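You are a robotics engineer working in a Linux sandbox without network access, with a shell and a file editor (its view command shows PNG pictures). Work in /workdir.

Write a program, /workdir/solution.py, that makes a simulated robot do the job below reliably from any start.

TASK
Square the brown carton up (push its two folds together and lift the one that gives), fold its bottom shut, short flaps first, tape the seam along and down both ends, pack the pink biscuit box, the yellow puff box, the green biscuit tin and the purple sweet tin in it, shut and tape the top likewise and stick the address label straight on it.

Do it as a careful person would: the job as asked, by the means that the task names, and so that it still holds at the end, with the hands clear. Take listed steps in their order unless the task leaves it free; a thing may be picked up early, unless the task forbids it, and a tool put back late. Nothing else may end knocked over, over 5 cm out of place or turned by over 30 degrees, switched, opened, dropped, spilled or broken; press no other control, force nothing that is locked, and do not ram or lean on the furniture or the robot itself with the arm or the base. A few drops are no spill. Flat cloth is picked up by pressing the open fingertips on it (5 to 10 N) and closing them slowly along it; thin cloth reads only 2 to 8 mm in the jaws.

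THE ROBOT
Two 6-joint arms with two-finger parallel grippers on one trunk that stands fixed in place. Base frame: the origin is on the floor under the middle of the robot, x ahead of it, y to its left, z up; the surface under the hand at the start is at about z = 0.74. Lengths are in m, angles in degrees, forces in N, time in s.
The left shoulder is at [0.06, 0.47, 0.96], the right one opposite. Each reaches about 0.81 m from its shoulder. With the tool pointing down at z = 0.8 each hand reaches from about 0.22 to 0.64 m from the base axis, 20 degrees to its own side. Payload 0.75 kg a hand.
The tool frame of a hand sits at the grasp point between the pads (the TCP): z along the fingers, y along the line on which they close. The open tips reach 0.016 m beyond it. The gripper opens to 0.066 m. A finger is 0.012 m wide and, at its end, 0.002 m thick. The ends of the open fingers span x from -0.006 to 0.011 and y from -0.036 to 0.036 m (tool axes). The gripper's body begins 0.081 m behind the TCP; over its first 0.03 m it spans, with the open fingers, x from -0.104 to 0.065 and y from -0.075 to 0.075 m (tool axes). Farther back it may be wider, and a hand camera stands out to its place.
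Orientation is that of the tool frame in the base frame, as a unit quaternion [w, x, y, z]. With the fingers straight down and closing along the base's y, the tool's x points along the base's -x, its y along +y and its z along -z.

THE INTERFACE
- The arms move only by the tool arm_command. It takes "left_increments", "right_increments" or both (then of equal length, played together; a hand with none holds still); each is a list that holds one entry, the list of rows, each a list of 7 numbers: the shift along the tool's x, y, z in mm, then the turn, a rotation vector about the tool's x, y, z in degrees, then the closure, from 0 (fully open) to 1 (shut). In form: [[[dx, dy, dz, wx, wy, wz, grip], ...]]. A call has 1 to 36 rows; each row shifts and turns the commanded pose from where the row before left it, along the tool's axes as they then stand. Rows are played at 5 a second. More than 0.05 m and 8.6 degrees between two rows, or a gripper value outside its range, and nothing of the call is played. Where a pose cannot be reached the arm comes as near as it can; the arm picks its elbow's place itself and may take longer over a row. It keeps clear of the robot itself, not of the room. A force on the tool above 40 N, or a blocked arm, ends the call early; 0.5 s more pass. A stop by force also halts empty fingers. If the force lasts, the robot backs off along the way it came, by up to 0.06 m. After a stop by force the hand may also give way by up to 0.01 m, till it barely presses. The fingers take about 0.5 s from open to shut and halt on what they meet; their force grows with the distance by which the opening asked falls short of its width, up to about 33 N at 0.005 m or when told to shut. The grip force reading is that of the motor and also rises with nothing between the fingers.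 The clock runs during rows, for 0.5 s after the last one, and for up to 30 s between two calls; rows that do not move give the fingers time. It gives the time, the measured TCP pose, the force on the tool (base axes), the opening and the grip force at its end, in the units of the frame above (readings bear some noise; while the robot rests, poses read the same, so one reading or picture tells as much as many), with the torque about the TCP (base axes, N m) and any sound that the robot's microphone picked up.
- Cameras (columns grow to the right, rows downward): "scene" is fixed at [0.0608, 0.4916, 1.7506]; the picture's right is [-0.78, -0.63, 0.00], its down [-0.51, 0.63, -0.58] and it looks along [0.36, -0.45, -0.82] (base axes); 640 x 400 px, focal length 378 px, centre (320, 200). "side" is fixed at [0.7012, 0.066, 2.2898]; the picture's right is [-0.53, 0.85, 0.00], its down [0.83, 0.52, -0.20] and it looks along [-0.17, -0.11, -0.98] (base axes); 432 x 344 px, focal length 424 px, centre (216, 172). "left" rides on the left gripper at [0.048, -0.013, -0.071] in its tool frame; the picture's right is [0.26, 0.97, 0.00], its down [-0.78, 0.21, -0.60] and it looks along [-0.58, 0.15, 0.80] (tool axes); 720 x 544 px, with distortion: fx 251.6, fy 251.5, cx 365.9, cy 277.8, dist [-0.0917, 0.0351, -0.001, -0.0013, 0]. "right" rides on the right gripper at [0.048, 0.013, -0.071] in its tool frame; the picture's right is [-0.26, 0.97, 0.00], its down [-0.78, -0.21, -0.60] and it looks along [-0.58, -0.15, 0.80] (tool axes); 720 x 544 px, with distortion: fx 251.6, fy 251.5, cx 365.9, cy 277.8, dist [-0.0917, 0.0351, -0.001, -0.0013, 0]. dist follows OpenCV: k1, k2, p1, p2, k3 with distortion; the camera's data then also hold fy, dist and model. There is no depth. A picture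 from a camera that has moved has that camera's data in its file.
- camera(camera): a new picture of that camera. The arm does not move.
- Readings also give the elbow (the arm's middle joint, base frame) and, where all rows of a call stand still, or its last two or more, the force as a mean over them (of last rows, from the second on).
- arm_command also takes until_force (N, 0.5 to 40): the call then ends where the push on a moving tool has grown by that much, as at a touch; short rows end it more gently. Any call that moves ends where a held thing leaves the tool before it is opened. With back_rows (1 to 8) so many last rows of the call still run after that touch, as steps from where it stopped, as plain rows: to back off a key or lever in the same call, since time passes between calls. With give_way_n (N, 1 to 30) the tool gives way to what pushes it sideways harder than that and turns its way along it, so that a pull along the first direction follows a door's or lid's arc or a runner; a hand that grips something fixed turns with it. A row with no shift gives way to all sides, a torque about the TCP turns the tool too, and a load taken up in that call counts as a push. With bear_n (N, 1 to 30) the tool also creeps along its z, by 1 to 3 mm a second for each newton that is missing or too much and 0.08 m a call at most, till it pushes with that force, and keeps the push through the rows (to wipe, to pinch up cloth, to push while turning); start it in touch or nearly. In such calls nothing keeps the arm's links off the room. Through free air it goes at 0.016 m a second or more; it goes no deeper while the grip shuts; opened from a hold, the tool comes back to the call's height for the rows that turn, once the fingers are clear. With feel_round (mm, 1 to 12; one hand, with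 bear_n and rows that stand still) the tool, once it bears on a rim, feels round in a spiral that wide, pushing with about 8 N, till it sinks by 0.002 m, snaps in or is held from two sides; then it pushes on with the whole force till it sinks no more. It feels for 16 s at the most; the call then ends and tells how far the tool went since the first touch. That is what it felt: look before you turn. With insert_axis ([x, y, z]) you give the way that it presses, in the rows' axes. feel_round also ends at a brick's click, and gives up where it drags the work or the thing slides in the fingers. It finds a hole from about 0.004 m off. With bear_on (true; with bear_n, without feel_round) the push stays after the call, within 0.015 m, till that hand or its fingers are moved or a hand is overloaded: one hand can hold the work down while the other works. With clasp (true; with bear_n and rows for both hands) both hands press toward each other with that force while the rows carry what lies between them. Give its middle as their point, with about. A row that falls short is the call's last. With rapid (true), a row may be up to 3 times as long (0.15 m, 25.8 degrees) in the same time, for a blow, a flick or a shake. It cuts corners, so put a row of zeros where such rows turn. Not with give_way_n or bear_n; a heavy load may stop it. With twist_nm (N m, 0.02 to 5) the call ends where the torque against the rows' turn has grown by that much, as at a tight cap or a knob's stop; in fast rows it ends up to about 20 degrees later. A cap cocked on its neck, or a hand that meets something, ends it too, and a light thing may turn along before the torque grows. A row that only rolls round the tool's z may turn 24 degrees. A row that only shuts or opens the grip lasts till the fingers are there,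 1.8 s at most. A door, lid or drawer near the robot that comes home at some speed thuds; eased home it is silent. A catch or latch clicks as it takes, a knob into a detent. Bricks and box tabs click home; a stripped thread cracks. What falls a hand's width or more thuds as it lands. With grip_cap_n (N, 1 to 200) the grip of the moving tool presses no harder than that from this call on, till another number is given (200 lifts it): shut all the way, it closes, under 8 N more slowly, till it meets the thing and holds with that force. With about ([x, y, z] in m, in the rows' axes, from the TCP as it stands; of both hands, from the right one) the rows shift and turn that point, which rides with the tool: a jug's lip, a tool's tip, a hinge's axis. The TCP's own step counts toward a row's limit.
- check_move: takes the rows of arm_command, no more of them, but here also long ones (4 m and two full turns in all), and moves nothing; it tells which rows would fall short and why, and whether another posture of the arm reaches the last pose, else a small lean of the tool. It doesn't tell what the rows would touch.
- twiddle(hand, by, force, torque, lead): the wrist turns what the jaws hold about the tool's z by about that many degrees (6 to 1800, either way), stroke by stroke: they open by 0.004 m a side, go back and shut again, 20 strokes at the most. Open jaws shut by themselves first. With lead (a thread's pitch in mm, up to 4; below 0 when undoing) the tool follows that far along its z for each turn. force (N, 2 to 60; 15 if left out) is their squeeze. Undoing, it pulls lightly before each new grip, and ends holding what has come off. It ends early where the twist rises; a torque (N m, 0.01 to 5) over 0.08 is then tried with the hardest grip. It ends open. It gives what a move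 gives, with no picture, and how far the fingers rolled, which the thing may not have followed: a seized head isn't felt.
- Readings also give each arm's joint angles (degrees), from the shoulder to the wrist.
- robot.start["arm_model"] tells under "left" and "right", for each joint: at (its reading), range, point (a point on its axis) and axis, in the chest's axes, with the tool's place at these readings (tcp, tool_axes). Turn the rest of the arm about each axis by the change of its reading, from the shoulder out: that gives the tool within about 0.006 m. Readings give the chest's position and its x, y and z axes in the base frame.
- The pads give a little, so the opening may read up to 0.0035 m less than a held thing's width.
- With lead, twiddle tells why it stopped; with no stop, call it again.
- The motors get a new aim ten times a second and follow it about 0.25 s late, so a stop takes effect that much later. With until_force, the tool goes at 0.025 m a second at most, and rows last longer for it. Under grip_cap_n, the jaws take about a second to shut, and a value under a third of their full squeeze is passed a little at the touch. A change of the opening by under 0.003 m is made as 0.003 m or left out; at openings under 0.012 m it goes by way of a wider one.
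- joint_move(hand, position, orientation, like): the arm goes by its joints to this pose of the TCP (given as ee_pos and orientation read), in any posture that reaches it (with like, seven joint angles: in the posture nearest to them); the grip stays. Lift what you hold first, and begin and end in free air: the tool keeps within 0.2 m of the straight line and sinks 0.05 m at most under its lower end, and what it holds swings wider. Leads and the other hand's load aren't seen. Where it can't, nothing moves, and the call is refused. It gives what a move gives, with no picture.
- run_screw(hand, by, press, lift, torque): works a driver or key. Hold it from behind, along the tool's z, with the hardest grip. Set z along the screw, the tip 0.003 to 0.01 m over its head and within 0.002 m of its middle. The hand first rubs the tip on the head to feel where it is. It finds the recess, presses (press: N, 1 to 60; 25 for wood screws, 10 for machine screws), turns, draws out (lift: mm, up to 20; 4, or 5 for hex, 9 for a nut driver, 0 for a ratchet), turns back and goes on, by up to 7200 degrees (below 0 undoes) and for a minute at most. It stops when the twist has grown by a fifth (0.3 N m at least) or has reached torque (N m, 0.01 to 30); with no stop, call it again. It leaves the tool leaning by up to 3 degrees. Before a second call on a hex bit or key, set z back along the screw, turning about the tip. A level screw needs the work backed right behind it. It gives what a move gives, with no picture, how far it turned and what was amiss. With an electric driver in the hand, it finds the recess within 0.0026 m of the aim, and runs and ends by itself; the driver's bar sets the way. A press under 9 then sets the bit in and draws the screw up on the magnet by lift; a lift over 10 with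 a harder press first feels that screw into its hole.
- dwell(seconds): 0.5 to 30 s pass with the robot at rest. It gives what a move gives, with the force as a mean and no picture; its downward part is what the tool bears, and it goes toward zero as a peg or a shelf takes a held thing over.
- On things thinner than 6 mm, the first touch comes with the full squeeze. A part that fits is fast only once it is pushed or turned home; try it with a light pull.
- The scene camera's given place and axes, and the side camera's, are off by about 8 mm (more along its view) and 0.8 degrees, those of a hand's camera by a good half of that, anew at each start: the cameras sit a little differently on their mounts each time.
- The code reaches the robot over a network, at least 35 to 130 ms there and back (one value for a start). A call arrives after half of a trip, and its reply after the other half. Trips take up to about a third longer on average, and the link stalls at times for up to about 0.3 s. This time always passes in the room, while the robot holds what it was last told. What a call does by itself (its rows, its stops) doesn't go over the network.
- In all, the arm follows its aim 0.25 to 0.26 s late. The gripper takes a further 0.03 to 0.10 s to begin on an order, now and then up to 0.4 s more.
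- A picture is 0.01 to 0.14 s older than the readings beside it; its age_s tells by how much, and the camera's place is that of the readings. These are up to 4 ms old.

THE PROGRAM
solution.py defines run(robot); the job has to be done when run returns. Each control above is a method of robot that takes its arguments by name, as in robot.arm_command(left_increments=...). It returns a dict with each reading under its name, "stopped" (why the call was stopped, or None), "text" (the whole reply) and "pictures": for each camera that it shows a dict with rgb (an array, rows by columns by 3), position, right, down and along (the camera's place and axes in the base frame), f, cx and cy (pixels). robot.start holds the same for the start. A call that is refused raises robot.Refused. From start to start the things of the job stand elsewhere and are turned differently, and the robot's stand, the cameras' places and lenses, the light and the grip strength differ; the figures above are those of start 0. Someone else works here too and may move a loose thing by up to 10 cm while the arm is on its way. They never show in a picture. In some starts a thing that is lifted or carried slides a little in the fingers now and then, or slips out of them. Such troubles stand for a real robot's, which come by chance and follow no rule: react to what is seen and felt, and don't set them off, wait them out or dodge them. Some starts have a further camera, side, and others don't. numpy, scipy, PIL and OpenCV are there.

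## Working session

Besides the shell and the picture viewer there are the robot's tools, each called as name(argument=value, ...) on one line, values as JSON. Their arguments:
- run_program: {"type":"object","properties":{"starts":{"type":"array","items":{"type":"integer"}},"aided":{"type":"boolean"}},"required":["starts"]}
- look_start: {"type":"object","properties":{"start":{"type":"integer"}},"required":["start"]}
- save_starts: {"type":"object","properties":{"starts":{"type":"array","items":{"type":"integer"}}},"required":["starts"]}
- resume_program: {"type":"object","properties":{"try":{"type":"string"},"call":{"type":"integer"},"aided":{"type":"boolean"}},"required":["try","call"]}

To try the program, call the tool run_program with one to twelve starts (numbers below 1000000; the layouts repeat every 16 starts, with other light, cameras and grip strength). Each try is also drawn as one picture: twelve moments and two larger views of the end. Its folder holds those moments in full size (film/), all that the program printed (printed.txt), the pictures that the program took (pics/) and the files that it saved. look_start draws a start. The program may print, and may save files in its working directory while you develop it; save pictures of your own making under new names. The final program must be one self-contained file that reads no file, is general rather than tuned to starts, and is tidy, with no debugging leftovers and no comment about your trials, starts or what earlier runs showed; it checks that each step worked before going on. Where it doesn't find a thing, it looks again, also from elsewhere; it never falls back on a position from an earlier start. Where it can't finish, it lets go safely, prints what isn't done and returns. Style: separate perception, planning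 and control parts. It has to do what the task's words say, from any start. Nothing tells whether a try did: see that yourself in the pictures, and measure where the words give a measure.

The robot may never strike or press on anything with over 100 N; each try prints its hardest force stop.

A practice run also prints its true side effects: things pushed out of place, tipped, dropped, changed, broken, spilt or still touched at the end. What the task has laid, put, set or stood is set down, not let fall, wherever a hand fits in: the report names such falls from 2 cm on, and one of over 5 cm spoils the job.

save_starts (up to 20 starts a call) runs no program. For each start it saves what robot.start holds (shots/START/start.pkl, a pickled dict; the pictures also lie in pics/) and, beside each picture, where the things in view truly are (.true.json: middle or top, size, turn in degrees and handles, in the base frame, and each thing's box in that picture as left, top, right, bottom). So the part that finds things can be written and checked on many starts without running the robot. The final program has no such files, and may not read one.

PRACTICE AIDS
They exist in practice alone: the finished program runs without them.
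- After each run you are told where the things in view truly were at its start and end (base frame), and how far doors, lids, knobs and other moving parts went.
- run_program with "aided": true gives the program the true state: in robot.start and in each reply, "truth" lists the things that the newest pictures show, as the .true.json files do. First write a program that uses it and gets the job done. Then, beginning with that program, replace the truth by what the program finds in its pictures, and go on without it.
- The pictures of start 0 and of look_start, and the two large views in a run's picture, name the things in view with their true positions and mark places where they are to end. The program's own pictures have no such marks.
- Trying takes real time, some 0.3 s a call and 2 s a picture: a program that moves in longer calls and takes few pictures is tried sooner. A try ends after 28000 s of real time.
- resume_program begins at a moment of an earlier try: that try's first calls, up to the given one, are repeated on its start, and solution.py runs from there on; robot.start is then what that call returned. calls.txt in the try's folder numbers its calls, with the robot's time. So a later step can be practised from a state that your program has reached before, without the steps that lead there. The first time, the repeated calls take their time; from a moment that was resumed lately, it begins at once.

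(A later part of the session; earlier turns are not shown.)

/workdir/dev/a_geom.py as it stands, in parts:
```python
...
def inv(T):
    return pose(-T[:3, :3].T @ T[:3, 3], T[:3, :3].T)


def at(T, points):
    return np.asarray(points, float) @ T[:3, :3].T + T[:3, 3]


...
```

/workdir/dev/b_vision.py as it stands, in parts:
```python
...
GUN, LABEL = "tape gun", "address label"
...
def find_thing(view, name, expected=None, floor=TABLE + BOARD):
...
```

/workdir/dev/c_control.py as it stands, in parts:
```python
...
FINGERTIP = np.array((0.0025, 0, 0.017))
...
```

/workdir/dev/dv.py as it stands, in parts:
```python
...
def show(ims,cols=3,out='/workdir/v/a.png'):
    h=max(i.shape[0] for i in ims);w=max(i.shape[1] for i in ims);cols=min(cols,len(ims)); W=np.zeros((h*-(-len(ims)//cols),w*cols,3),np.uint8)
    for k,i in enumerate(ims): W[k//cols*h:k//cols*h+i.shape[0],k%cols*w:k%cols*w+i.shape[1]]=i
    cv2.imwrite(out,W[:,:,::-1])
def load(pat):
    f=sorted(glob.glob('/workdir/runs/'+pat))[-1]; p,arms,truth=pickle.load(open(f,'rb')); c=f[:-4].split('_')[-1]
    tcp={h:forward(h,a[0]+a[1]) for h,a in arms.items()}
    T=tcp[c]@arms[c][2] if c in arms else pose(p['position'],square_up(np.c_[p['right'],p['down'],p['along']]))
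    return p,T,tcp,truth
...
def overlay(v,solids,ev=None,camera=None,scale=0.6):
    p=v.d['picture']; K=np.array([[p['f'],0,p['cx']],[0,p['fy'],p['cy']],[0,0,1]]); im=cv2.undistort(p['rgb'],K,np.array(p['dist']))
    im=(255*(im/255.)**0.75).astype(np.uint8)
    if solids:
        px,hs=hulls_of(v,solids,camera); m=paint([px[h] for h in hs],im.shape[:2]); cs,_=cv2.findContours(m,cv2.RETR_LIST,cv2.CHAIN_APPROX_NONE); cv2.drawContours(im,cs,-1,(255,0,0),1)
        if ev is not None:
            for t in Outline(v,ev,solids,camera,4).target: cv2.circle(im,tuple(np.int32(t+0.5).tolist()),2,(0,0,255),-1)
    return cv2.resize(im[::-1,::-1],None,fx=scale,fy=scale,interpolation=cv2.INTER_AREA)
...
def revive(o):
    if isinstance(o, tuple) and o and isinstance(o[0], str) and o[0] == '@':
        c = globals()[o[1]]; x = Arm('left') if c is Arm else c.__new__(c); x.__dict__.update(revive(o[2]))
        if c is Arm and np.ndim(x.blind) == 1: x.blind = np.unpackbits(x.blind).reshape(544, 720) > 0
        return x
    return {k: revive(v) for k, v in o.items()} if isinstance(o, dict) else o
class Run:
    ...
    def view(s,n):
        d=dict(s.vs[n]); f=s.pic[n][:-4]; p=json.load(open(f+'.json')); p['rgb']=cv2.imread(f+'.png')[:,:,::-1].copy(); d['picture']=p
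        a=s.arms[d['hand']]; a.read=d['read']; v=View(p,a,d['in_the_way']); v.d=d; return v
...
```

```bash
cd /workdir/dev; grep -n -i "gun" a_geom.py b_vision.py | head -80; sed -n '/^# ---- the tape gun/,$p' b_zplan.py | head -10; grep -n "^def \|^class \|^# ----" b_zplan.py
```

```text
b_vision.py:8:GUN, LABEL = "tape gun", "address label"
b_vision.py:12:GUN_LYING, GUN_OVERTURNED = (pose((TABLE + 0.029) * Z, rot_x(roll)) for roll in (0, 180))
b_vision.py:13:GUN_ON_EDGE = [pose((TABLE + height) * Z, rot_x(roll) @ rot_z(pitch))
b_vision.py:15:GUN_LEANING = [pose((TABLE + 0.046) * Z, rot_x(roll)) for roll in (45, -45, 135, -135)]
b_vision.py:108:    """Grey tells nothing here: it may be the tape gun's side plate."""
b_vision.py:148:def gun_shape(T):
b_vision.py:149:    """The handle and the roll; the nose, the tape to it and the side plate count only once the gun has fallen."""
b_vision.py:471:    if name == GUN:
b_vision.py:472:        rests = (GUN_LYING, GUN_OVERTURNED, *GUN_ON_EDGE, *GUN_LEANING)
b_vision.py:473:        return find_shape(view, blue_or_orange, gun_shape, rests, 360, expected, telltale=sky_blue)
18:class Obstacle:
37:def posture_for(hand, poses, present, offsets):
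55:def outline_along(hand, outline, route, count=8):
60:def find_route(hand, outline, start, end, obstacles):
93:def pass_freely(routes):
117:def touch(point, R, contact=(0, 0, 0.017)):
122:def aim_tool(z, x):
127:def raised(T, height):
131:def within_reach(hand, T, reach=0.578):
142:def viewpoint(hand, target, azimuth, tilt, distance):
156:def on_flat_carton(hand):
160:def at_low_fold(tilt, up):
169:def rising_fold(angle):
174:def in_rising_fold(angle, opening=0.02):
179:def round_rising_fold(angle, up=0.0, opening=0.055, tilt=25):
191:def pinching_short_flap(hand, shear):
197:def on_flap(angle, radius, off=CARD):
202:def over_short_wall(hand, inward, up):
209:def on_long_flap(hand, angle, radius=0.052, off=CARD):
216:def inside_long_flap(hand, angle, radius=0.055):
223:def astride_seam(up):
227:def beside_seam(up):
231:def with_roller(along, up, pitch, lean=0):
236:def on_end_wall(hand, height, rise, roll, swing=0.0, off=0.0):
243:def laying_label(along, up, turn=(0, 0, 0)):
247:def on_label(along, up):
253:def pinching_label(along, up, tilt=55):
257:def gripping_goods(name):
261:def place_in_carton(name):
270:def carrying(grasp, over_carton):
277:def gun_raising(lying):
288:def gun_grasp(gun, offsets):
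297:def obstacles_among(things):
305:def room_at(place, hand_poses, things):
313:def roomiest(places, hand_poses, things):
320:def gun_grips(gun):
329:def freest_first(ways, obstacles):
341:def gun_sliding(gun, end):
348:def gun_dragging(gun, end, obstacles):
355:def gun_rolling(overturned):
361:def gun_righting(gun, home, obstacles):
373:def leading(ways, arm):
```

```bash
cd /workdir/dev; rm -f /workdir/v/a.png; cat > q29.py <<'E'
exec(open('dv.py').read())
R=Run('127_start227'); print(sorted(R.vs)[-8:])
ims=[]
for n in (275,291,307):
    v=R.view(n); g=find_thing(v,GUN,R.job.things[GUN]); print(g)
    ims.append(overlay(v,[at(g,s) for s in GUN_SOLIDS] if 'GUN_SOLIDS' in globals() and g is not None else None,None,None,0.9))
show(ims,2)
E
python3 q29.py
```

```text
[240, 243, 247, 269, 272, 275, 291, 307]
[[-0.779 -0.315 -0.543  0.664]
 [ 0.503  0.203 -0.84  -0.237]
 [ 0.375 -0.927  0.     0.79 ]
 [ 0.     0.     0.     1.   ]]
[[-0.755 -0.305 -0.58   0.665]
 [ 0.538  0.217 -0.814 -0.237]
 [ 0.375 -0.927  0.     0.79 ]
 [ 0.     0.     0.     1.   ]]
[[-0.761 -0.307 -0.572  0.664]
 [ 0.53   0.214 -0.82  -0.239]
 [ 0.375 -0.927  0.     0.79 ]
 [ 0.     0.     0.     1.   ]]
```

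View /workdir/v/a.png

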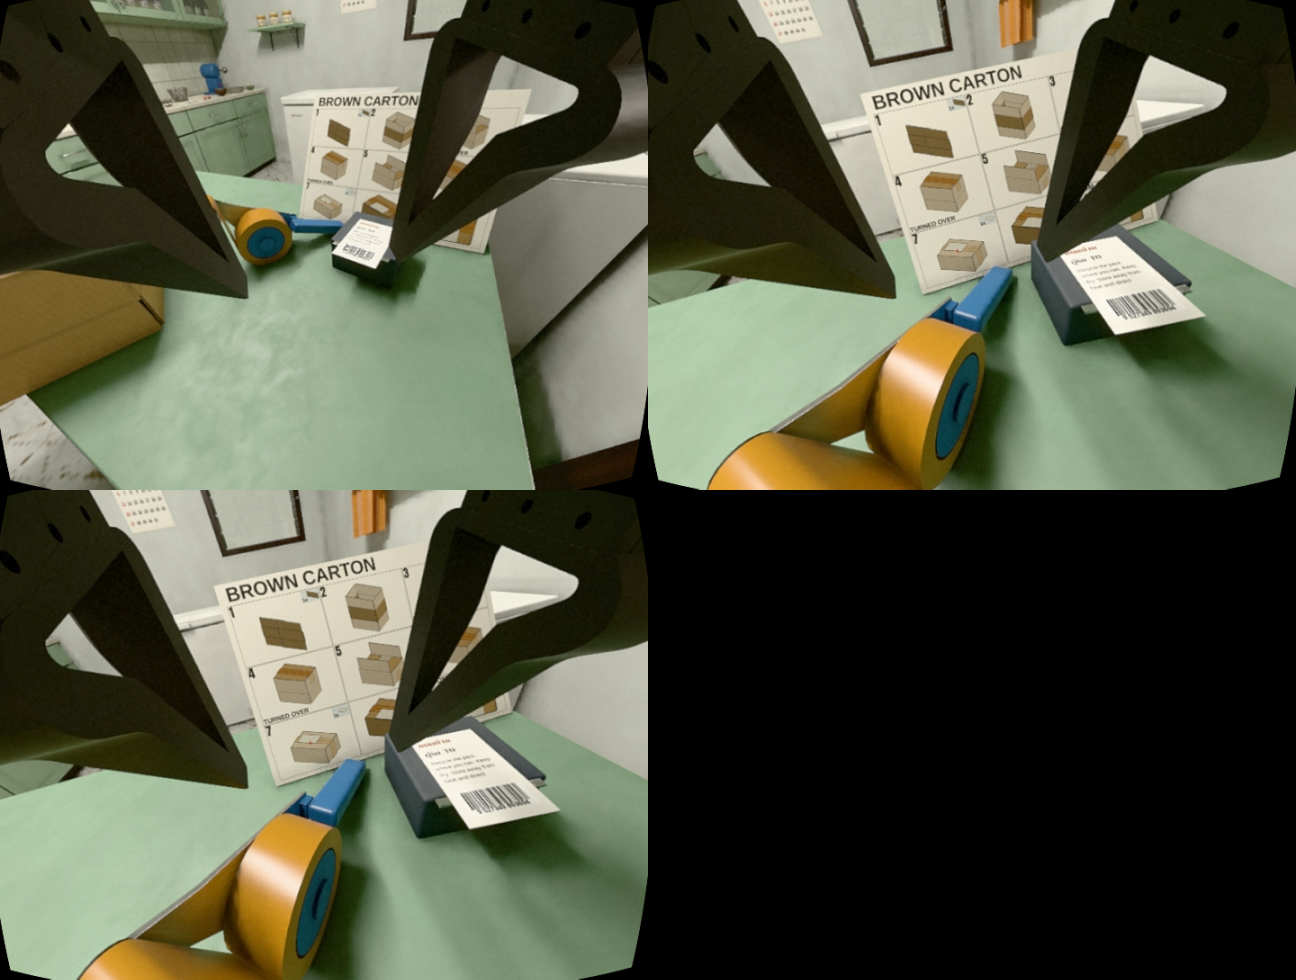

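```bash
cd /workdir/dev; sed -n 1,22p b_vision.py; sed -n 100,175p b_vision.py; sed -n 405,497p b_vision.py; sed -n 275,381p b_zplan.py
```

```text
# ======================================================================
# Perception
# ======================================================================

BOXES, TINS = ("pink biscuit box", "yellow puff box"), ("green biscuit tin", "purple sweet tin")
GUN, LABEL = "tape gun", "address label"
CARD, FLAP, HALF_LENGTH, HALF_WIDTH, HALF_HEIGHT, SHORT_DROP = 0.0035, 0.075, 0.11, 0.075, 0.048, 0.004
BOX_SIZE, TIN_SIZE, BOARD = (0.09, 0.052, 0.036), (0.056, 0.056, 0.037), 0.008
LABEL_SIZE, FEEDER_TOP = (0.114, 0.076, 0.0004), TABLE + 0.075
GUN_LYING, GUN_OVERTURNED = (pose((TABLE + 0.029) * Z, rot_x(roll)) for roll in (0, 180))
GUN_ON_EDGE = [pose((TABLE + height) * Z, rot_x(roll) @ rot_z(pitch))
               for height, roll, pitch in ((0.046, 90, 7), (0.05, -90, -22), (0.087, -90, 51))]
GUN_LEANING = [pose((TABLE + 0.046) * Z, rot_x(roll)) for roll in (45, -45, 135, -135)]
TABLE_TINT = np.array([-0.22, -0.2])      # log(red / green) and log(blue / green) in white light
FLAT = 88.0                               # shear of the flat carton
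WORK_AREA = np.array([(0.1, -0.7), (0.85, 0.7)])
CALIBRATION_SPREAD = (0.7, 1, 1, 2.5, 2.5, 2.5, 3, 3, 5, 0.4, 0.4, 0.4)     # joints (degrees), mount (mm, degrees)
CORNERS = np.array([(x, y, z) for x in (-1, 1) for y in (-1, 1) for z in (-1, 1)], float)
RING = np.array([(cosd(a), sind(a), z) for z in (-1, 1) for a in range(0, 360, 15)])



def sky_blue(view):
    red, blue = view.tint
    return ramp(np.minimum(blue - 0.1, -0.2 - red), 0.12) * view.lit


def blue_or_orange(view):
    """Grey tells nothing here: it may be the tape gun's side plate."""
    red, blue = view.tint
    orange = ramp(np.minimum(red + 0.03, -0.08 - blue), 0.12) * view.lit
    return np.maximum(sky_blue(view), orange) * np.clip((np.hypot(red, blue) - 0.1) / 0.06, 0, 1)


def white(view):
    red, blue = view.tint
    bright = view.light / np.percentile(view.light, 99.5) - 0.68
    return ramp(np.minimum(bright, np.minimum(red + 0.14, blue + 0.22)), 0.08) * ~view.hidden


def glare(view):
    red, blue = view.tint
    bright = view.light / np.percentile(view.light, 99.5) - 0.8
    return ramp(np.minimum(bright, np.minimum(0.12 - np.abs(red - 0.03), 0.2 - np.abs(blue))), 0.06) * ~view.hidden


def block(T, size, centre=(0, 0, 0)):
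    return at(T, CORNERS * size / 2 + centre)


def drum(T, size, centre=(0, 0, 0)):
    return at(T, RING * size / 2 + centre)


# Shapes, as convex solids. The goods and the label have their frame in the middle of their top.

def box_shape(T):
    return [block(T, BOX_SIZE, (0, 0, -BOX_SIZE[2] / 2))]


def tin_shape(T):
    return [drum(T, TIN_SIZE, (0, 0, -TIN_SIZE[2] / 2))]


def label_shape(T):
    return [block(T, LABEL_SIZE)]


def gun_shape(T):
    """The handle and the roll; the nose, the tape to it and the side plate count only once the gun has fallen."""
    solids = [block(T, (0.149, 0.0215, 0.026), (-0.079, -0.0175, 0)),
              drum(T, (0.11, 0.11, 0.047), (0.035, 0.01, 0.002))]
    if not lies_properly(T):
        plate = ((-0.041, 0.022), (-0.041, -0.031), (0.133, -0.052), (0.138, -0.043), (0.064, 0.022))
        solids += [block(T, (0.025, 0.025, 0.05), (0.137, -0.048, 0)),
                   block(T @ pose((0.109, -0.011, 0.002), rot_z(-43)), (0.07, 0.002, 0.047)),
                   at(T, np.array([(x, y, z) for x, y in plate for z in (-0.029, -0.026)]))]
    return solids


def lies_properly(T):
    return T[2, 2] > 0.95


def is_leaning(T):
    return 0.5 <= abs(T[2, 2]) < 0.9


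def is_on_edge(T):
    return abs(T[2, 2]) < 0.5


class Carton:
    """The carton's place, its shear, and the angles of its upper flaps: near, far, left and right."""

    def __init__(self, stance, x, y, yaw, shear, flaps=(0, 0, 0, 0)):
    Its rests are its frames at no shift and turn, the likeliest first; in the others it may rock a little.
    A telltale is a colour that only the first of its solids has.
    """
    own = colour(view)
    evidence = np.maximum(own, glare(view)) if glossy else own
    marks = np.maximum(telltale(view), 0) if telltale else np.zeros_like(own)
    turns, found = range(-period // 2, period // 2, 15), []
    for rank, rest in enumerate(rests):
        def shape(numbers):
            x, y, yaw, up, *tilt = numbers
            return shape_at(flat_pose(x, y, yaw, up) @ about(rest[:3, 3], rot_vec((*tilt, 0))) @ rest)

        places = blobs(view, own, rest[2, 3], 4) + blobs(view, marks, rest[2, 3])
        guesses = [[(*(place - (rot_z(yaw) @ part.mean(axis=0))[:2]), yaw, 0, 0, 0) for yaw in turns]
                   for place in places for part in shape_at(rest)[:2]]
        starts = [best_overlap([view], [evidence + 4 * marks], shape, turned, (0.012, 0.012, 8, 0, 0, 0))
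                  for turned in guesses]
        if expected is not None:
            starts.append((*expected[:2, 3], heading(expected[:3, 0]), 0, 0, 0))
        spread = (0.01, 0.01, 8, 0.005, 4, 4) if rank else (0.01, 0.01, 8, 0, 0, 0)
        for start in starts:
            numbers, agree, clash = fit_outline([view], [evidence], shape, start, spread, reaches=(20, 12, 8, 4, 3))
            shares = [share_of(view, image, [part]) for image, part in zip([marks, own][not telltale:], shape(numbers))]
            if fits_well(agree, clash, 25) and min(shares) > 0.15 and np.all(np.abs(numbers[3:]) < (0.02, 12, 12)):
                frame = flat_pose(*numbers[:2], wrap(numbers[2], period), 0) @ rest
                found.append((agree - 2 * clash - 8 * np.sqrt(rank), frame))
        if any(score > 60 for score, _ in found):
            break
    return max(found, key=lambda entry: entry[0])[1] if found else None


def share_of(view, evidence, solids):
    """How much of what is in sight of some solids shows the evidence."""
    pixels, hulls = hulls_of(view, solids)
    inside = (paint([pixels[h] for h in hulls], evidence.shape) > 0) & ~view.hidden
    return np.sum(evidence[inside] > 0.3) / (inside.sum() + 100)


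def from_above(view, image, frame, half, step):
    """An image of a view as it lies on the plane of a frame; x grows with the rows and y with the columns."""
    axes = [np.arange(-h, h + step / 2, step) for h in half]
    grid = np.stack([*np.meshgrid(*axes, indexing="ij"), np.zeros([len(axis) for axis in axes])], axis=-1)
    pixels = np.float32(view.project(at(frame, grid)))
    return cv2.remap(np.float32(image), pixels[..., 0], pixels[..., 1], cv2.INTER_LINEAR)


def find_tin(view, purple, height):
    """The frame of the purple or the green tin, found by the golden rim of its lid, or None."""
    red, blue = view.tint
    middle = pose(view.at_height(view.centre * (1, 0.6), height))
    gold, lid = (from_above(view, image * view.lit, middle, (0.25, 0.25), 0.001) for image in (red - blue, blue))
    ridge = np.clip(cv2.morphologyEx(gold, cv2.MORPH_TOPHAT, np.ones((7, 7))) / 0.25, 0, 1)
    radius = np.hypot(*np.mgrid[-36:37, -36:37])
    masks = abs(radius - 26.5) < 1.2, abs(radius - 33) < 2, radius < 20
    rim, around, inside = (np.float32(mask / mask.sum()) for mask in masks)
    score = cv2.filter2D(ridge, -1, rim - around) * ((cv2.filter2D(lid, -1, inside) > 0) == purple)
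    best = np.unravel_index(score.argmax(), score.shape)
    return shifted(middle, np.r_[np.array(best) / 1000 - 0.25, 0]) if score[best] > 0.42 else None


def find_thing(view, name, expected=None, floor=TABLE + BOARD):
    if name in BOXES:
        colour = pink if "pink" in name else yellow
        return find_shape(view, colour, box_shape, [pose((floor + BOX_SIZE[2]) * Z)], 180, expected, glossy=True)
    if name in TINS:
        return find_tin(view, "purple" in name, floor + TIN_SIZE[2])
    if name == GUN:
        rests = (GUN_LYING, GUN_OVERTURNED, *GUN_ON_EDGE, *GUN_LEANING)
        return find_shape(view, blue_or_orange, gun_shape, rests, 360, expected, telltale=sky_blue)
    return find_shape(view, white, label_shape, [pose(FEEDER_TOP * Z)], 180, expected)


def find_hanging_label(view, expected):
    """The frame of the label where the fingers hold it, with x toward its free end; or None."""
    def shape(numbers):
        return label_shape(expected @ small_pose(numbers) @ pose(0.045 * X))

    numbers, agree, clash = fit_outline([view], [white(view)], shape, np.zeros(6), (4, 4, 4, 6, 20, 6),
                                        reaches=(40, 24, 14, 8, 4, 3))
    return expected @ small_pose(numbers) if fits_well(agree, clash, 30) else None


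def tape_cover(view, face, half):
    """For each 2 mm along a strip on a face: 1 if tape lies on it, 0 if it is bare, and nan if it can't be told."""
    red, blue = view.tint
    gold, lit, light = (from_above(view, image, face, (0.06, half), 0.002)
                        for image in (red - blue, view.lit, view.light))
    card = np.r_[0:10, 51:61]
    strip = slice(27, 34)
    clear = (lit[strip].min(axis=0) > 0.5) & (light[strip].max(axis=0) < 235) & (lit[card].mean(axis=0) > 0.3)
    richer = gold[strip].min(axis=0) - np.sum(gold[card] * lit[card], axis=0) / (lit[card].sum(axis=0) + 1e-6)
    faces_camera = unit(at(inv(face), view.pose[:3, 3]))[2] > 0.2
    return np.where(clear & faces_camera, richer > 0.12, np.nan)


def gun_raising(lying):
    """Hand poses that stand the gun up while its nose stays on the table."""
    nose = at(lying, GUN_NOSE)
    upright = pose(nose, rot_z(heading(lying[:3, 0]) / 2 + 145) @ rot_y(-30)) @ inv(ROLLER)
    poses = []
    for t in np.linspace(0.1, 1, 13):
        R = blend(lying, upright, t)[:3, :3]
        poses.append(touch(nose + Z * 0.013 * np.sqrt(max(0, 1 - R[2, 2] ** 2)), R, GUN_NOSE) @ GUN_GRASP)
    return poses


def gun_grasp(gun, offsets):
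    """The grasp of the lying gun's handle, leant as little as the wrist allows, and a pose above it."""
    for lean in range(6, 14):
        grasp = gun @ pose(GUN_GRASP[:3, 3], rot_x(lean) @ GUN_GRASP[:3, :3])
        if any(room_in_joints(flipped, offsets) > 3 for flipped in postures("right", grasp)[1:]):
            break
    return grasp, gun @ pose(GUN_GRASP[:3, 3], rot_x(lean + 6) @ GUN_GRASP[:3, :3]) @ pose(-0.13 * Z)


def obstacles_among(things):
    here = np.eye(4)
    solids = {GUN: zip(gun_shape(here), (False, True)), LABEL: [([(-0.057, -0.06, -0.075), (0.086, 0.06, 0)], False)],
              **dict.fromkeys(BOXES, [(box_shape(here)[0], False)]),
              **dict.fromkeys(TINS, [(tin_shape(here)[0], True)])}
    return [Obstacle(place, *solid) for name, place in things.items() for solid in solids[name]]


def room_at(place, hand_poses, things):
    """How far half-shut hands, posed in a frame, keep from the things on the table."""
    outer_faces = (HAND_OUTLINE[:, 2] > -0.065) & (np.abs(HAND_OUTLINE[:, 1]) > 0.03)
    half_shut = HAND_OUTLINE - 0.022 * np.outer(outer_faces * np.sign(HAND_OUTLINE[:, 1]), Y)
    points = np.vstack([at(place @ T, half_shut) for T in hand_poses])
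    return min(obstacle.distance(points) for obstacle in obstacles_among(things))


def roomiest(places, hand_poses, things):
    """The first place at which the hands have room enough, or else the best."""
    return max(places, key=lambda place: min(0.016, room_at(place, hand_poses, things)))


# Ways of a tape gun that has fallen, each a list of its frames:

def gun_grips(gun):
    """Hand poses in the gun's frame: on the handle while it lies, on the roll while it stands on edge."""
    if is_on_edge(gun):
        downs = [unit(-np.sign(gun[2, 1]) * Y - plumb * gun[2, :3]) for plumb in (0.7, 0)]
        return [touch(GUN_HUB - 0.026 * down, aim_tool(down, x), FINGERTIP) for down in downs for x in (X, -X)]
    past_plate = 0 if lies_properly(gun) else 0.03
    return [pose(GUN_GRASP[:3, 3] - past_plate * X, tool(0, 180 * (gun[2, 2] < 0), roll)) for roll in (180, 0)]


def freest_first(ways, obstacles):
    """The ways, sorted by how well the gun and the hand on it keep clear of obstacles."""
    outline = np.vstack([at(inv(ways[0][0]), np.vstack(gun_shape(ways[0][0]))), GUN_NOSE * (1, 1, 0),
                         *(at(grip, HAND_OUTLINE) for grip in gun_grips(ways[0][0]))])

    def crowding(way):
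        points = np.array([at(frame, outline) for frame in way])
        return np.sum(np.maximum(0.015 - np.min([o.distance(points) for o in (PLATFORM, *obstacles)], axis=0), 0))

    return sorted(ways, key=crowding)


def gun_sliding(gun, end):
    """Ways along the table to an end, straight or bowed, turning early or late."""
    return [[shifted(pose(blend(gun, end, t)[:3, 3], blend(gun, end, t ** delay)[:3, :3]),
                     np.array((x, y, 0)) * sind(180 * t)) for t in np.linspace(0, 1, 13)]
            for x in (0, -0.04, 0.04) for y in (0, -0.04, 0.04) for delay in (1, 0.5, 2)]


def gun_dragging(gun, end, obstacles):
    """The gun's freest way to an end, and then ever shorter parts of it. If it leans, the grip takes half the lean."""
    gun = about(at(gun, GUN_GRASP[:3, 3]), rot_vec(32 * np.cross(gun[:3, 2], end[:3, 2]))) @ gun
    way = freest_first(gun_sliding(gun, end), obstacles)[0]
    return [way[:count] for count in range(len(way), 2, -2)]


def gun_rolling(overturned):
    """The overturned gun's way up onto the rim of its roll."""
    rim = at(overturned, (0.035, 0.065, 0.027))
    return [[about(rim, rot_vec(overturned[:3, 0] * angle)) @ overturned for angle in np.linspace(0, 84, 8)]]


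def gun_righting(gun, home, obstacles):
    """Ways that carry the gun, as it stands on edge, to a free place near home and lean it far toward its side."""
    ways, hub = [], at(gun, GUN_HUB)
    for yaw in sorted(range(-180, 180, 30), key=abs):
        for place in ((home[0, 3] + x, y, 0) for x in (0.02, -0.02) for y in (-0.41, -0.36, -0.46)):
            upright = pose(place, rot_z(yaw - heading(gun[:3, 0]))) @ pose(-hub * (1, 1, 0)) @ gun
            foot, axis = at(upright, GUN_HUB - 0.026 * Z) - 0.055 * Z, np.cross(upright[:3, 2], Z)
            ways.append([gun, *(raised(blend(gun, upright, t), 0.012) for t in np.linspace(0, 1, 7)),
                         *(raised(about(foot, rot_vec(axis * angle)) @ upright, 0.006) for angle in (20, 40, 55))])
    return freest_first(ways, obstacles)


def leading(ways, arm):
    """The end of the first way that the hand can lead the gun along, and the hand's poses on that way."""
    for way in ways:
        for grip in gun_grips(way[0]):
            poses = [within_reach(arm.hand, frame @ grip) for frame in way]
            with suppress(Trouble):
                posture_for(arm.hand, [within_reach(arm.hand, raised(poses[0], 0.1)), *poses], arm.aim, arm.offsets)
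                return way[-1], poses
    raise Trouble("the tape gun lies out of reach")
```

```bash
cd /workdir/dev; sed -n 1,155p b_zplan.py; cat > q30.py <<'E'
exec(open('dv.py').read())
R=Run('127_start227')
for n,t,w,r,H in R.rec:
    if n in (278,279,294,295,310,311):
        j=revive(pickle.load(open(R.d+f'state_{ {278:275,279:275,294:291,295:291,310:307,311:307}[n]}.pkl','rb'))[2]); g=j.things[GUN]
        for k in ('goal','pose'):
            T=inv(g)@H['right'][k]; print(n,k,at(T,FINGERTIP),'y',T[:3,1],'z',T[:3,2])
E
python3 q30.py; python3 -c "
import json,glob
f=glob.glob('/workdir/shots/*/pics/*right.true.json')+glob.glob('/workdir/shots/*/pics/*scene.true.json')
for x in f[-1:]:
    d=json.load(open(x)); print([t for t in (d if isinstance(d,list) else d.get('things',d)) if 'gun' in str(t)])"
```

```text
# ======================================================================
# Planning: free routes
# ======================================================================

PARK = np.array([20, 0, 100, 0, 80, 20.0])
LOW_THINGS = FEEDER_TOP
CLEARANCE = 0.025
HAND_OUTLINE = np.array([(x, side * y, z) for side in (1, -1) for x, y, z in (
    (0.003, 0.012, 0.017), (0.003, 0.036, 0.017), (0.02, 0.05, -0.035), (-0.015, 0.05, -0.035),         # fingers
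    (0.026, 0.06, -0.06), (-0.022, 0.06, -0.06),
    (0.033, 0.075, -0.081), (-0.033, 0.075, -0.081), (0.033, 0.075, -0.103), (-0.033, 0.075, -0.103),   # rail
    (0.065, 0.02, -0.07), (-0.06, 0.02, -0.085), (-0.115, 0.02, -0.089), (-0.115, 0.02, -0.15),         # camera, stalk
    (0.035, 0.035, -0.2), (-0.035, 0.035, -0.2))])                                                      # wrist


class Obstacle:
    """The box, or the upright drum, round some points that are given in a frame."""

    def __init__(self, frame, points, is_drum=False):
        self.into, self.is_drum = inv(frame), is_drum
        low, high = np.min(points, axis=0), np.max(points, axis=0)
        self.centre, self.half = (low + high) / 2, (high - low) / 2

    def distance(self, points):
        local = np.abs(at(self.into, points) - self.centre)
        if self.is_drum:
            local[..., 0], local[..., 1] = np.hypot(local[..., 0], local[..., 1]), 0
        beyond = local - self.half
        return np.min(np.linalg.norm(np.maximum(beyond, 0), axis=-1) + np.minimum(beyond.max(axis=-1), 0), axis=-1)


PLATFORM = Obstacle(np.eye(4), [(-0.3, -0.8, 0), (0.19, 0.8, 0.845)])       # that the arms stand on


def posture_for(hand, poses, present, offsets):
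    """Joint angles for the first pose from which the others can be passed with room to spare."""
    def merit(start):
        q, room = start, room_in_joints(start, offsets)
        for A, B in zip(poses, poses[1:]):
            for t in np.linspace(0.125, 1, 8):
                if room > 0:
                    q, before = inverse(hand, blend(A, B, t), q), q
                    jump = 0 if q is None else np.abs(q - before).max()
                    room = min(room, room_in_joints(q, offsets), 75 - jump)
        return min(room, 10) - np.abs(start - present).sum() / 200, room

    best = max(postures(hand, poses[0]), key=merit, default=None)
    if best is None or merit(best)[1] <= 0:
        raise Trouble(f"the {hand} hand cannot work from {np.round(poses[0][:3, 3], 3)}")
    return best


def outline_along(hand, outline, route, count=8):
    joints = np.vstack([route[:1]] + [np.linspace(a, b, count + 1)[1:] for a, b in zip(route, route[1:])])
    return np.array([at(forward(hand, q), outline) for q in joints])


def find_route(hand, outline, start, end, obstacles):
    """Joint waypoints to an end that keep clear of the low things, the trunk and the obstacles."""
    def intrusion(route):
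        points = outline_along(hand, outline, route, 24 // (len(route) - 1))
        wrist = points[:, np.flatnonzero(HAND_OUTLINE[:, 2] == -HAND_LENGTH)].mean(axis=1)
        gaps = np.array([points[..., 2].min(axis=1) - LOW_THINGS, np.maximum(wrist[:, 0] - 0.17, wrist[:, 2] - 0.93),
                         points[..., 0].min(axis=1) - 0.08] + [o.distance(points) for o in (PLATFORM, *obstacles)])
        way = np.r_[0, np.cumsum(np.linalg.norm(np.diff(points[:, 0], axis=0), axis=1))]
        near_ends = np.minimum(gaps[:, :1] + 0.1 * way, gaps[:, -1:] + 0.1 * (way[-1] - way)) - 0.004
        return np.sum(np.maximum(np.minimum(CLEARANCE, near_ends) - gaps, 0))

    def cost(vias):
        route = np.vstack([start, vias, end])
        inside = intrusion(route) + sum(max(0, 5 - room_in_joints(q), 15 - abs(q[4])) for q in vias)
        return inside + 1e-4 * np.abs(np.diff(route, axis=0)).max(axis=1).sum(), inside

    if intrusion(np.array([start, end])) == 0:
        return [end]
    chance = np.random.default_rng(0)
    vias = np.linspace(start, end, 4)[1:3]
    least = cost(vias)
    for attempt in range(900):
        spread = np.array([10, 14, 14, 20, 20, 25]) * chance.choice([0.3, 1, 2])
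        trial = vias + chance.normal(size=(chance.choice([1, 2]), 6)) * spread * (chance.random((2, 6)) < 0.5)
        if cost(trial) < least:
            vias, least = trial, cost(trial)
        if least[1] == 0 and attempt > 120:
            break
    if least[1] > 0.02:
        raise Trouble(f"the {hand} hand finds no free way")
    return [*vias, end]


def pass_freely(routes):
    """Whether the hands stay apart however they move along their routes."""
    left, right = (outline_along(hand, HAND_OUTLINE, np.array(routes[hand])).reshape(-1, 3) for hand in SIDE)
    return np.linalg.norm(left[:, None] - right, axis=2).min() > 0.06


# ======================================================================
# Planning: hand poses for the work
# ======================================================================

END_WALL = HALF_LENGTH + CARD
STOP_OPENING = 0.005
ROLLER_RADIUS, OPENING_PER_TWIST = 0.011, 0.0003
ROLLER = pose((0.140, -0.051, -0.003), np.c_[(-cosd(55), -sind(55), 0), (0, 0, 1), (cosd(145), sind(145), 0)])
GUN_GRASP = pose((-0.040, -0.018, 0.001), tool(0, 0, 180))
GUN_DROOP = pose((-0.001, 0, 0), rot_z(-1.3))       # makes up for how the gun hangs in the fingers along a seam
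GUN_NOSE, GUN_HUB = np.array((0.14, -0.051, -0.029)), np.array((0.035, 0.01, 0.002))
GUN_LOAD = (0.42, at(inv(GUN_GRASP), (0.02, 0, 0)))
GUN_OUTLINE = np.vstack([block(inv(GUN_GRASP), (0.03, 0.03, 0.056), ROLLER[:3, 3]),
                         *(solid[::3] for solid in gun_shape(inv(GUN_GRASP)))])
LABEL_OUTLINE = block(np.eye(4), (0.09, 0.035, 0.105), (0.0025, 0, 0.068))
LABEL_LANE = -0.028


def touch(point, R, contact=(0, 0, 0.017)):
    """The tool pose that has a point of the hand at a point."""
    return pose(np.asarray(point, float) - R @ contact, R)


def aim_tool(z, x):
    y = unit(np.cross(z, x))
    return np.c_[np.cross(y, unit(z)), y, unit(z)]


def raised(T, height):
    return shifted(T, height * Z)


def within_reach(hand, T, reach=0.578):
    """The pose leant about the fingertips toward the shoulder as far as the arm needs."""
    tip = at(T, (0, 0, TIP))
    axis = unit(np.cross(-T[:3, 2], shoulder(hand) - tip))
    for lean in np.arange(0, 60, 0.5):
        leant = about(tip, rot_vec(axis * lean)) @ T
        if np.linalg.norm(at(leant, (0, 0, -HAND_LENGTH)) - shoulder(hand)) < reach:
            break
    return leant


def viewpoint(hand, target, azimuth, tilt, distance):
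    """A pose from which the hand's camera sees a target past the fingers, leant further where the reach asks it."""
    R, eye = tool(azimuth, tilt), camera_mount(hand)[:3, 3]
    T = pose(np.asarray(target) - R @ (eye + distance * unit((-0.17, 0, 1))), R)
    axis = unit(np.cross(-T[:3, 2], shoulder(hand) - target))
    for lean in range(0, 60, 2):
        leant = about(target, rot_vec(axis * lean)) @ T
        if np.linalg.norm(at(leant, (0, 0, -HAND_LENGTH)) - shoulder(hand)) < 0.57:
            break
    return leant


# In the frame Carton.base, while the carton lies on a long wall:

278 goal [ 0.039 -0.015  0.002] y [ 0.084 -0.301 -0.95 ] z [-0.366  0.877 -0.311]
278 pose [ 0.044 -0.03  -0.006] y [ 0.103 -0.329 -0.939] z [-0.377  0.86  -0.343]
279 goal [ 0.039 -0.015  0.002] y [ 0.084 -0.301 -0.95 ] z [-0.366  0.877 -0.311]
279 pose [ 0.05  -0.049 -0.013] y [ 0.122 -0.356 -0.926] z [-0.387  0.843 -0.375]
294 goal [ 0.039 -0.015  0.002] y [ 0.085 -0.311 -0.947] z [-0.352  0.88  -0.32 ]
294 pose [ 0.039 -0.02  -0.002] y [ 0.09  -0.322 -0.943] z [-0.356  0.874 -0.332]
295 goal [ 0.039 -0.015  0.002] y [ 0.085 -0.311 -0.947] z [-0.352  0.88  -0.32 ]
295 pose [ 0.039 -0.02  -0.001] y [ 0.086 -0.318 -0.944] z [-0.353  0.876 -0.328]
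310 goal [ 0.039 -0.015  0.002] y [ 0.082 -0.299 -0.951] z [-0.356  0.882 -0.308]
310 pose [ 0.04  -0.019 -0.001] y [ 0.084 -0.31  -0.947] z [-0.355  0.879 -0.319]
311 goal [ 0.039 -0.015  0.002] y [ 0.082 -0.299 -0.951] z [-0.356  0.882 -0.308]
311 pose [ 0.04 -0.02 -0.  ] y [ 0.087 -0.306 -0.948] z [-0.357  0.879 -0.317]
[]
```

```bash
cd /workdir/dev; cat c_control.py; cat z_run.py; sed -n 1,17p b_zplan.py >/dev/null
```

```text
# ======================================================================
# Control
# ======================================================================

ROW_TIME, ROW_SHIFT, ROW_TURN, CALL_ROWS = 0.2, 0.042, 7.0, 36
FULL_OPENING = 0.066
JOINT_GIVE = np.array([0.9, 0.14, 0.15, 0.55, 0.55, 1.0])     # degrees per N m
JOINT_PLAY = np.array([0.06, 0.27, 0.27, 0.1, 0.17, 0.12])    # degrees, from friction
PLAY_PER_TORQUE = np.array([0, 0.06, 0, 0, 0, 0])
NO_LOAD = (0.0, np.zeros(3))
NOTHING = np.zeros((0, 3))
OPEN, SHUT = 0.0, 1.0
FELL_SHORT, SLIPPED = "out of reach", "left the tool"
FINGERTIP = np.array((0.0025, 0, 0.017))


def closure(opening):
    return float(np.clip(1 - opening / FULL_OPENING, 0, 1))


def camera_mount(hand):
    s = SIDE[hand]
    axes = [[0.256 * s, -0.776, -0.5763], [0.9666, 0.2063 * s, 0.152 * s], [0.001 * s, -0.596, 0.803]]
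    return pose((0.048, -0.0133 * s, -0.0707), square_up(np.array(axes)))


class Arm:
    """One arm: its calibration, its last readings and the command that it holds."""

    def __init__(self, hand):
        self.hand = hand
        self.offsets = np.zeros(6)
        self.mount = camera_mount(hand)
        self.cast = np.zeros(2)
        self.blind = np.False_
        self.read = None
        self.aim = None
        self.command = None
        self.synced = False
        self.lean = np.zeros(6)
        self.grip = OPEN
        self.load = NO_LOAD
        self.held = NOTHING
        self.push = np.zeros(3)
        self.push_point = FINGERTIP
        self.width = FULL_OPENING

    def take_readings(self, reply):
        joints = np.array(reply[self.hand + "_joint angles"], float)[[0, 1, 3, 4, 5, 6]]
        J = jacobian(self.hand, joints)[:3]
        miss = np.array(reply[self.hand + "_ee_pos"]) - forward(self.hand, joints)[:3, 3]
        self.read = joints + np.degrees(J.T @ np.linalg.solve(J @ J.T + 0.01 * np.eye(3), miss))
        self.width = reply[self.hand + "_width"]

    @property
    def joints(self):
        return self.read + self.offsets

    @property
    def pose(self):
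        return forward(self.hand, self.joints)

    @property
    def goal(self):
        return forward(self.hand, self.aim)

    @property
    def outline(self):
        return np.vstack([HAND_OUTLINE, self.held])

    def command_for(self, q, lean, pushing=True):
        """The pose to command so that the soft joints come to rest at q."""
        torques = gravity_torques(self.hand, q, self.load)
        play = JOINT_PLAY + PLAY_PER_TORQUE * np.abs(torques)
        lever = forward(self.hand, q)[:3, :3] @ self.push_point
        torques = torques - pushing * jacobian(self.hand, q).T @ np.r_[self.push, np.cross(lever, self.push)]
        return forward(self.hand, q - self.offsets - JOINT_GIVE * torques + play * lean)

    def follow_stop(self, why):
        """A stop of either hand makes both hold the pose that they have then."""
        self.command = self.command_for(self.joints, 0, False) if SLIPPED in why else forward(self.hand, self.read)
        self.aim, self.synced = self.joints, False

    def joints_along(self, poses):
        q, path = self.aim, []
        for T in poses:
            q = inverse(self.hand, T, q)
            if room_in_joints(q, self.offsets) < 0:
                raise Trouble(f"the {self.hand} hand cannot reach {np.round(T[:3, 3], 3)}")
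            path.append(q)
        return path


def row_between(A, B, grip):
    D = inv(A) @ B
    return [*(D[:3, 3] * 1000).tolist(), *turn_of(D[:3, :3]).tolist(), float(grip)]


def rows_needed(A, B, speed):
    """How many rows the step takes at a speed in m/s; turns are slowed in proportion."""
    step = min(ROW_SHIFT, speed * ROW_TIME)
    turn = min(ROW_TURN, 1.5 + 250 * step)
    return max(np.linalg.norm(B[:3, 3] - A[:3, 3]) / step, np.linalg.norm(turn_of(A[:3, :3].T @ B[:3, :3])) / turn)


def joint_rows(hand, route):
    rows = []
    for start, end in zip(route, route[1:]):
        poses = [forward(hand, q) for q in np.linspace(start, end, 9)]
        count = int(8 * max(rows_needed(A, B, 1.0) for A, B in zip(poses, poses[1:]))) + 1
        rows += list(np.linspace(start, end, count + 1)[1:])
    return rows


class Body:
    """Both arms and the link to the robot."""

    def __init__(self, robot):
        self.robot = robot
        self.arms = {hand: Arm(hand) for hand in SIDE}
        self.obstacles = {}
        self.note(robot.start)

    def note(self, reply):
        for arm in self.arms.values():
            arm.take_readings(reply)
        return reply

    def other(self, hand):
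        return self.arms["left" if hand == "right" else "right"]

    def views(self, *hands):
        self.play({hand: [self.arms[hand].aim] for hand in hands})
        return [View(self.robot.camera(camera=hand)["pictures"][hand], self.arms[hand],
                     [at(self.other(hand).pose, part) for part in (HAND_OUTLINE, self.other(hand).held)])
                for hand in hands]

    def place(self, hand, T):
        """Go to a pose by a joint move, after which the commanded pose is known exactly."""
        arm = self.arms[hand]
        q = inverse(hand, T, arm.joints)
        lean = np.clip((q - arm.joints) / 0.3, -1, 1)
        command = arm.command_for(q, lean)
        x, y, z, w = Rotation.from_matrix(command[:3, :3]).as_quat()
        like = np.insert(q - arm.offsets, 2, 0.0)
        self.note(self.robot.joint_move(hand=hand, position=command[:3, 3].tolist(),
                                        orientation=[w, x, y, z], like=like.tolist()))
        arm.aim, arm.lean, arm.command, arm.synced = q, lean, command, True

    def resync(self, *hands):
        """In free air, renew the commanded pose of hands that were stopped."""
        for hand in hands:
            if not self.arms[hand].synced:
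                self.place(hand, self.arms[hand].goal)

    def play(self, paths, grips=None, **options):
        """Play joint paths, one entry a row."""
        count = max(len(path) for path in paths.values())
        steps = {}
        for hand, path in paths.items():
            arm = self.arms[hand]
            grip = (grips or {}).get(hand, arm.grip)
            grip = [grip] * count if np.isscalar(grip) else list(grip) + [grip[-1]] * count
            q, lean, steps[hand] = arm.aim, arm.lean, []
            for i in range(count):
                ahead = path[min(i, len(path) - 1)]
                lean, q = np.clip(lean + (ahead - q) / 0.15, -1, 1), ahead
                steps[hand].append((q, lean, arm.command_for(q, lean), grip[i]))
        while any(steps.values()):
            steps = self.split_long_rows(steps)
            count = len(next(iter(steps.values())))
            size = int(np.ceil(count / np.ceil(count / CALL_ROWS)))
            stopped, done = self.send({hand: s[:size] for hand, s in steps.items()}, options)
            if stopped and (SLIPPED not in stopped or self.drop_loads(stopped)):
                raise Trouble(stopped)
            steps = {hand: s[done:] for hand, s in steps.items()}

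    def drop_loads(self, stopped):
        """Note which loads have slipped out. There may be none: a flap that folds away is reported the same way."""
        emptied = [arm for arm in self.arms.values() if len(arm.held) and f"{arm.hand} hand" in stopped]
        for arm in emptied:
            arm.held, arm.load = NOTHING, NO_LOAD
        return emptied

    def split_long_rows(self, steps):
        before = {hand: (arm.aim, arm.lean, arm.command, arm.grip) for hand, arm in self.arms.items()}
        result = {hand: [] for hand in steps}
        for row in zip(*steps.values()):
            pairs = {hand: (before[hand], step) for hand, step in zip(steps, row)}
            parts = int(max(rows_needed(a[2], b[2], 1.0) for a, b in pairs.values()) / 1.17) + 1
            for hand, (a, b) in pairs.items():
                for t in np.arange(1, parts + 1) / parts:
                    result[hand].append((a[0] + (b[0] - a[0]) * t, b[1], blend(a[2], b[2], t), b[3]))
                before[hand] = b
        return result

    def send(self, steps, options):
        rows = {}
        for hand, part in steps.items():
            commands = [self.arms[hand].command] + [step[2] for step in part]
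            rows[hand + "_increments"] = [[row_between(A, step[2], step[3]) for A, step in zip(commands, part)]]
        reply = self.note(self.robot.arm_command(**rows, **options))
        stopped = reply["stopped"] or (FELL_SHORT if FELL_SHORT in reply["text"] else None)
        row = re.search(r"row (\d+)", stopped or "")
        done = int(np.clip(int(row[1]), 1, len(part))) if row else len(part)
        for hand, arm in self.arms.items():
            if hand in steps:
                arm.aim, arm.lean, arm.command, arm.grip = steps[hand][done - 1]
            if reply["stopped"] or stopped and hand in steps:
                arm.follow_stop(stopped)
        return stopped, done

    def move(self, speed, grips=None, **waypoints):
        """Straight tool moves through waypoints; with both hands the waypoints are passed together."""
        waypoints = {hand: [w] if isinstance(w, np.ndarray) else list(w) for hand, w in waypoints.items()}
        last = {hand: self.arms[hand].goal for hand in waypoints}
        legs = [{hand: w[min(i, len(w) - 1)] for hand, w in waypoints.items()}
                for i in range(max(len(w) for w in waypoints.values()))]
        ends = [last] + legs
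        lengths = [max(1e-6, *(rows_needed(a[h], b[h], speed) for h in a)) for a, b in zip(ends, legs)]
        lengths = [np.ceil(n) if n > 1.5 else n for n in lengths]
        marks = np.r_[0, np.cumsum(lengths)]
        poses = {hand: [] for hand in waypoints}
        for s in np.linspace(0, marks[-1], max(1, int(np.ceil(marks[-1] - 1e-3))) + 1)[1:]:
            i = min(len(legs) - 1, int(np.searchsorted(marks, s) - 1))
            for hand in poses:
                poses[hand].append(blend(ends[i][hand], legs[i][hand], (s - marks[i]) / lengths[i]))
        paths = {hand: self.arms[hand].joints_along(p) for hand, p in poses.items()}
        self.play(paths, grips)

    def swing(self, grips=None, **routes):
        """Free moves through joint waypoints."""
        paths = {hand: joint_rows(hand, [self.arms[hand].aim, *route]) for hand, route in routes.items()}
        self.play(paths, grips)

    def travel(self, grips=None, **targets):
        """Go round all obstacles to joint angles, or to the first of some poses that are to be passed next."""
        for attempts_left in (2, 1, 0):
            try:
                return self.follow_routes(grips, targets)
            except Trouble as trouble:
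                if str(trouble) != FELL_SHORT or not attempts_left:
                    raise

    def follow_routes(self, grips, targets):
        self.resync(*targets)
        now = {hand: arm.aim for hand, arm in self.arms.items()}
        routes = {}
        for hand, target in targets.items():
            arm, other = self.arms[hand], self.other(hand)
            end = posture_for(hand, target, arm.aim, arm.offsets) if isinstance(target, list) else target
            obstacles = [*self.obstacles.values(), Obstacle(forward(other.hand, now[other.hand]), other.outline)]
            routes[hand] = find_route(hand, arm.outline, arm.aim, end, obstacles)
            now[hand] = end
        if len(routes) == 2 and pass_freely({hand: [self.arms[hand].aim, *route] for hand, route in routes.items()}):
            return self.swing(grips, **routes)
        for hand, route in routes.items():
            self.swing(grips, **{hand: route})

    def approach(self, speed, grips=None, **ways):
        """Travel to the first pose of each way and move through the second; the rest only choose the posture."""
        self.travel(grips, **ways)
        self.move(speed, **{hand: way[1] for hand, way in ways.items()})

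    def press(self, **forces):
        """Set the force with which hands bear on what they touch in the next moves."""
        for hand, force in forces.items():
            self.arms[hand].push = np.zeros(3) + force

    def hold(self, rows=1, cap=None, **grips):
        """Stand still and work the fingers."""
        self.play({hand: [self.arms[hand].aim] * rows for hand in grips}, grips, **({"grip_cap_n": cap} if cap else {}))

    def feel_down(self, *hands):
        """Lower hands step by step till they meet a surface. Returns how far each has sunk."""
        start = {hand: self.arms[hand].goal[2, 3] for hand in hands}
        moving = list(hands)
        for _ in range(9):
            before = {hand: self.arms[hand].pose[2, 3] for hand in moving}
            self.move(0.02, **{hand: shifted(self.arms[hand].goal, -0.0025 * Z) for hand in moving})
            moving = [hand for hand in moving if before[hand] - self.arms[hand].pose[2, 3] > 0.00045]
            if not moving:
                return {hand: start[hand] - self.arms[hand].pose[2, 3] for hand in hands}
        raise Trouble("the fingertips meet nothing")


def run(robot):
    job = Job(robot)
    steps = job.steps()
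    for number, (what, step) in enumerate(steps):
        for tries_left in (3, 2, 1, 0):
            try:
                step()
                break
            except (Trouble, robot.Refused) as trouble:
                print(f"Trouble in trying to {what}: {trouble}")
                with suppress(Trouble, robot.Refused):
                    job.let_go(for_good=not tries_left)
        else:
            print("Not done:", "; ".join(what for what, _ in steps[number:]))
            return
    print("The carton is packed, taped and labelled.")
```

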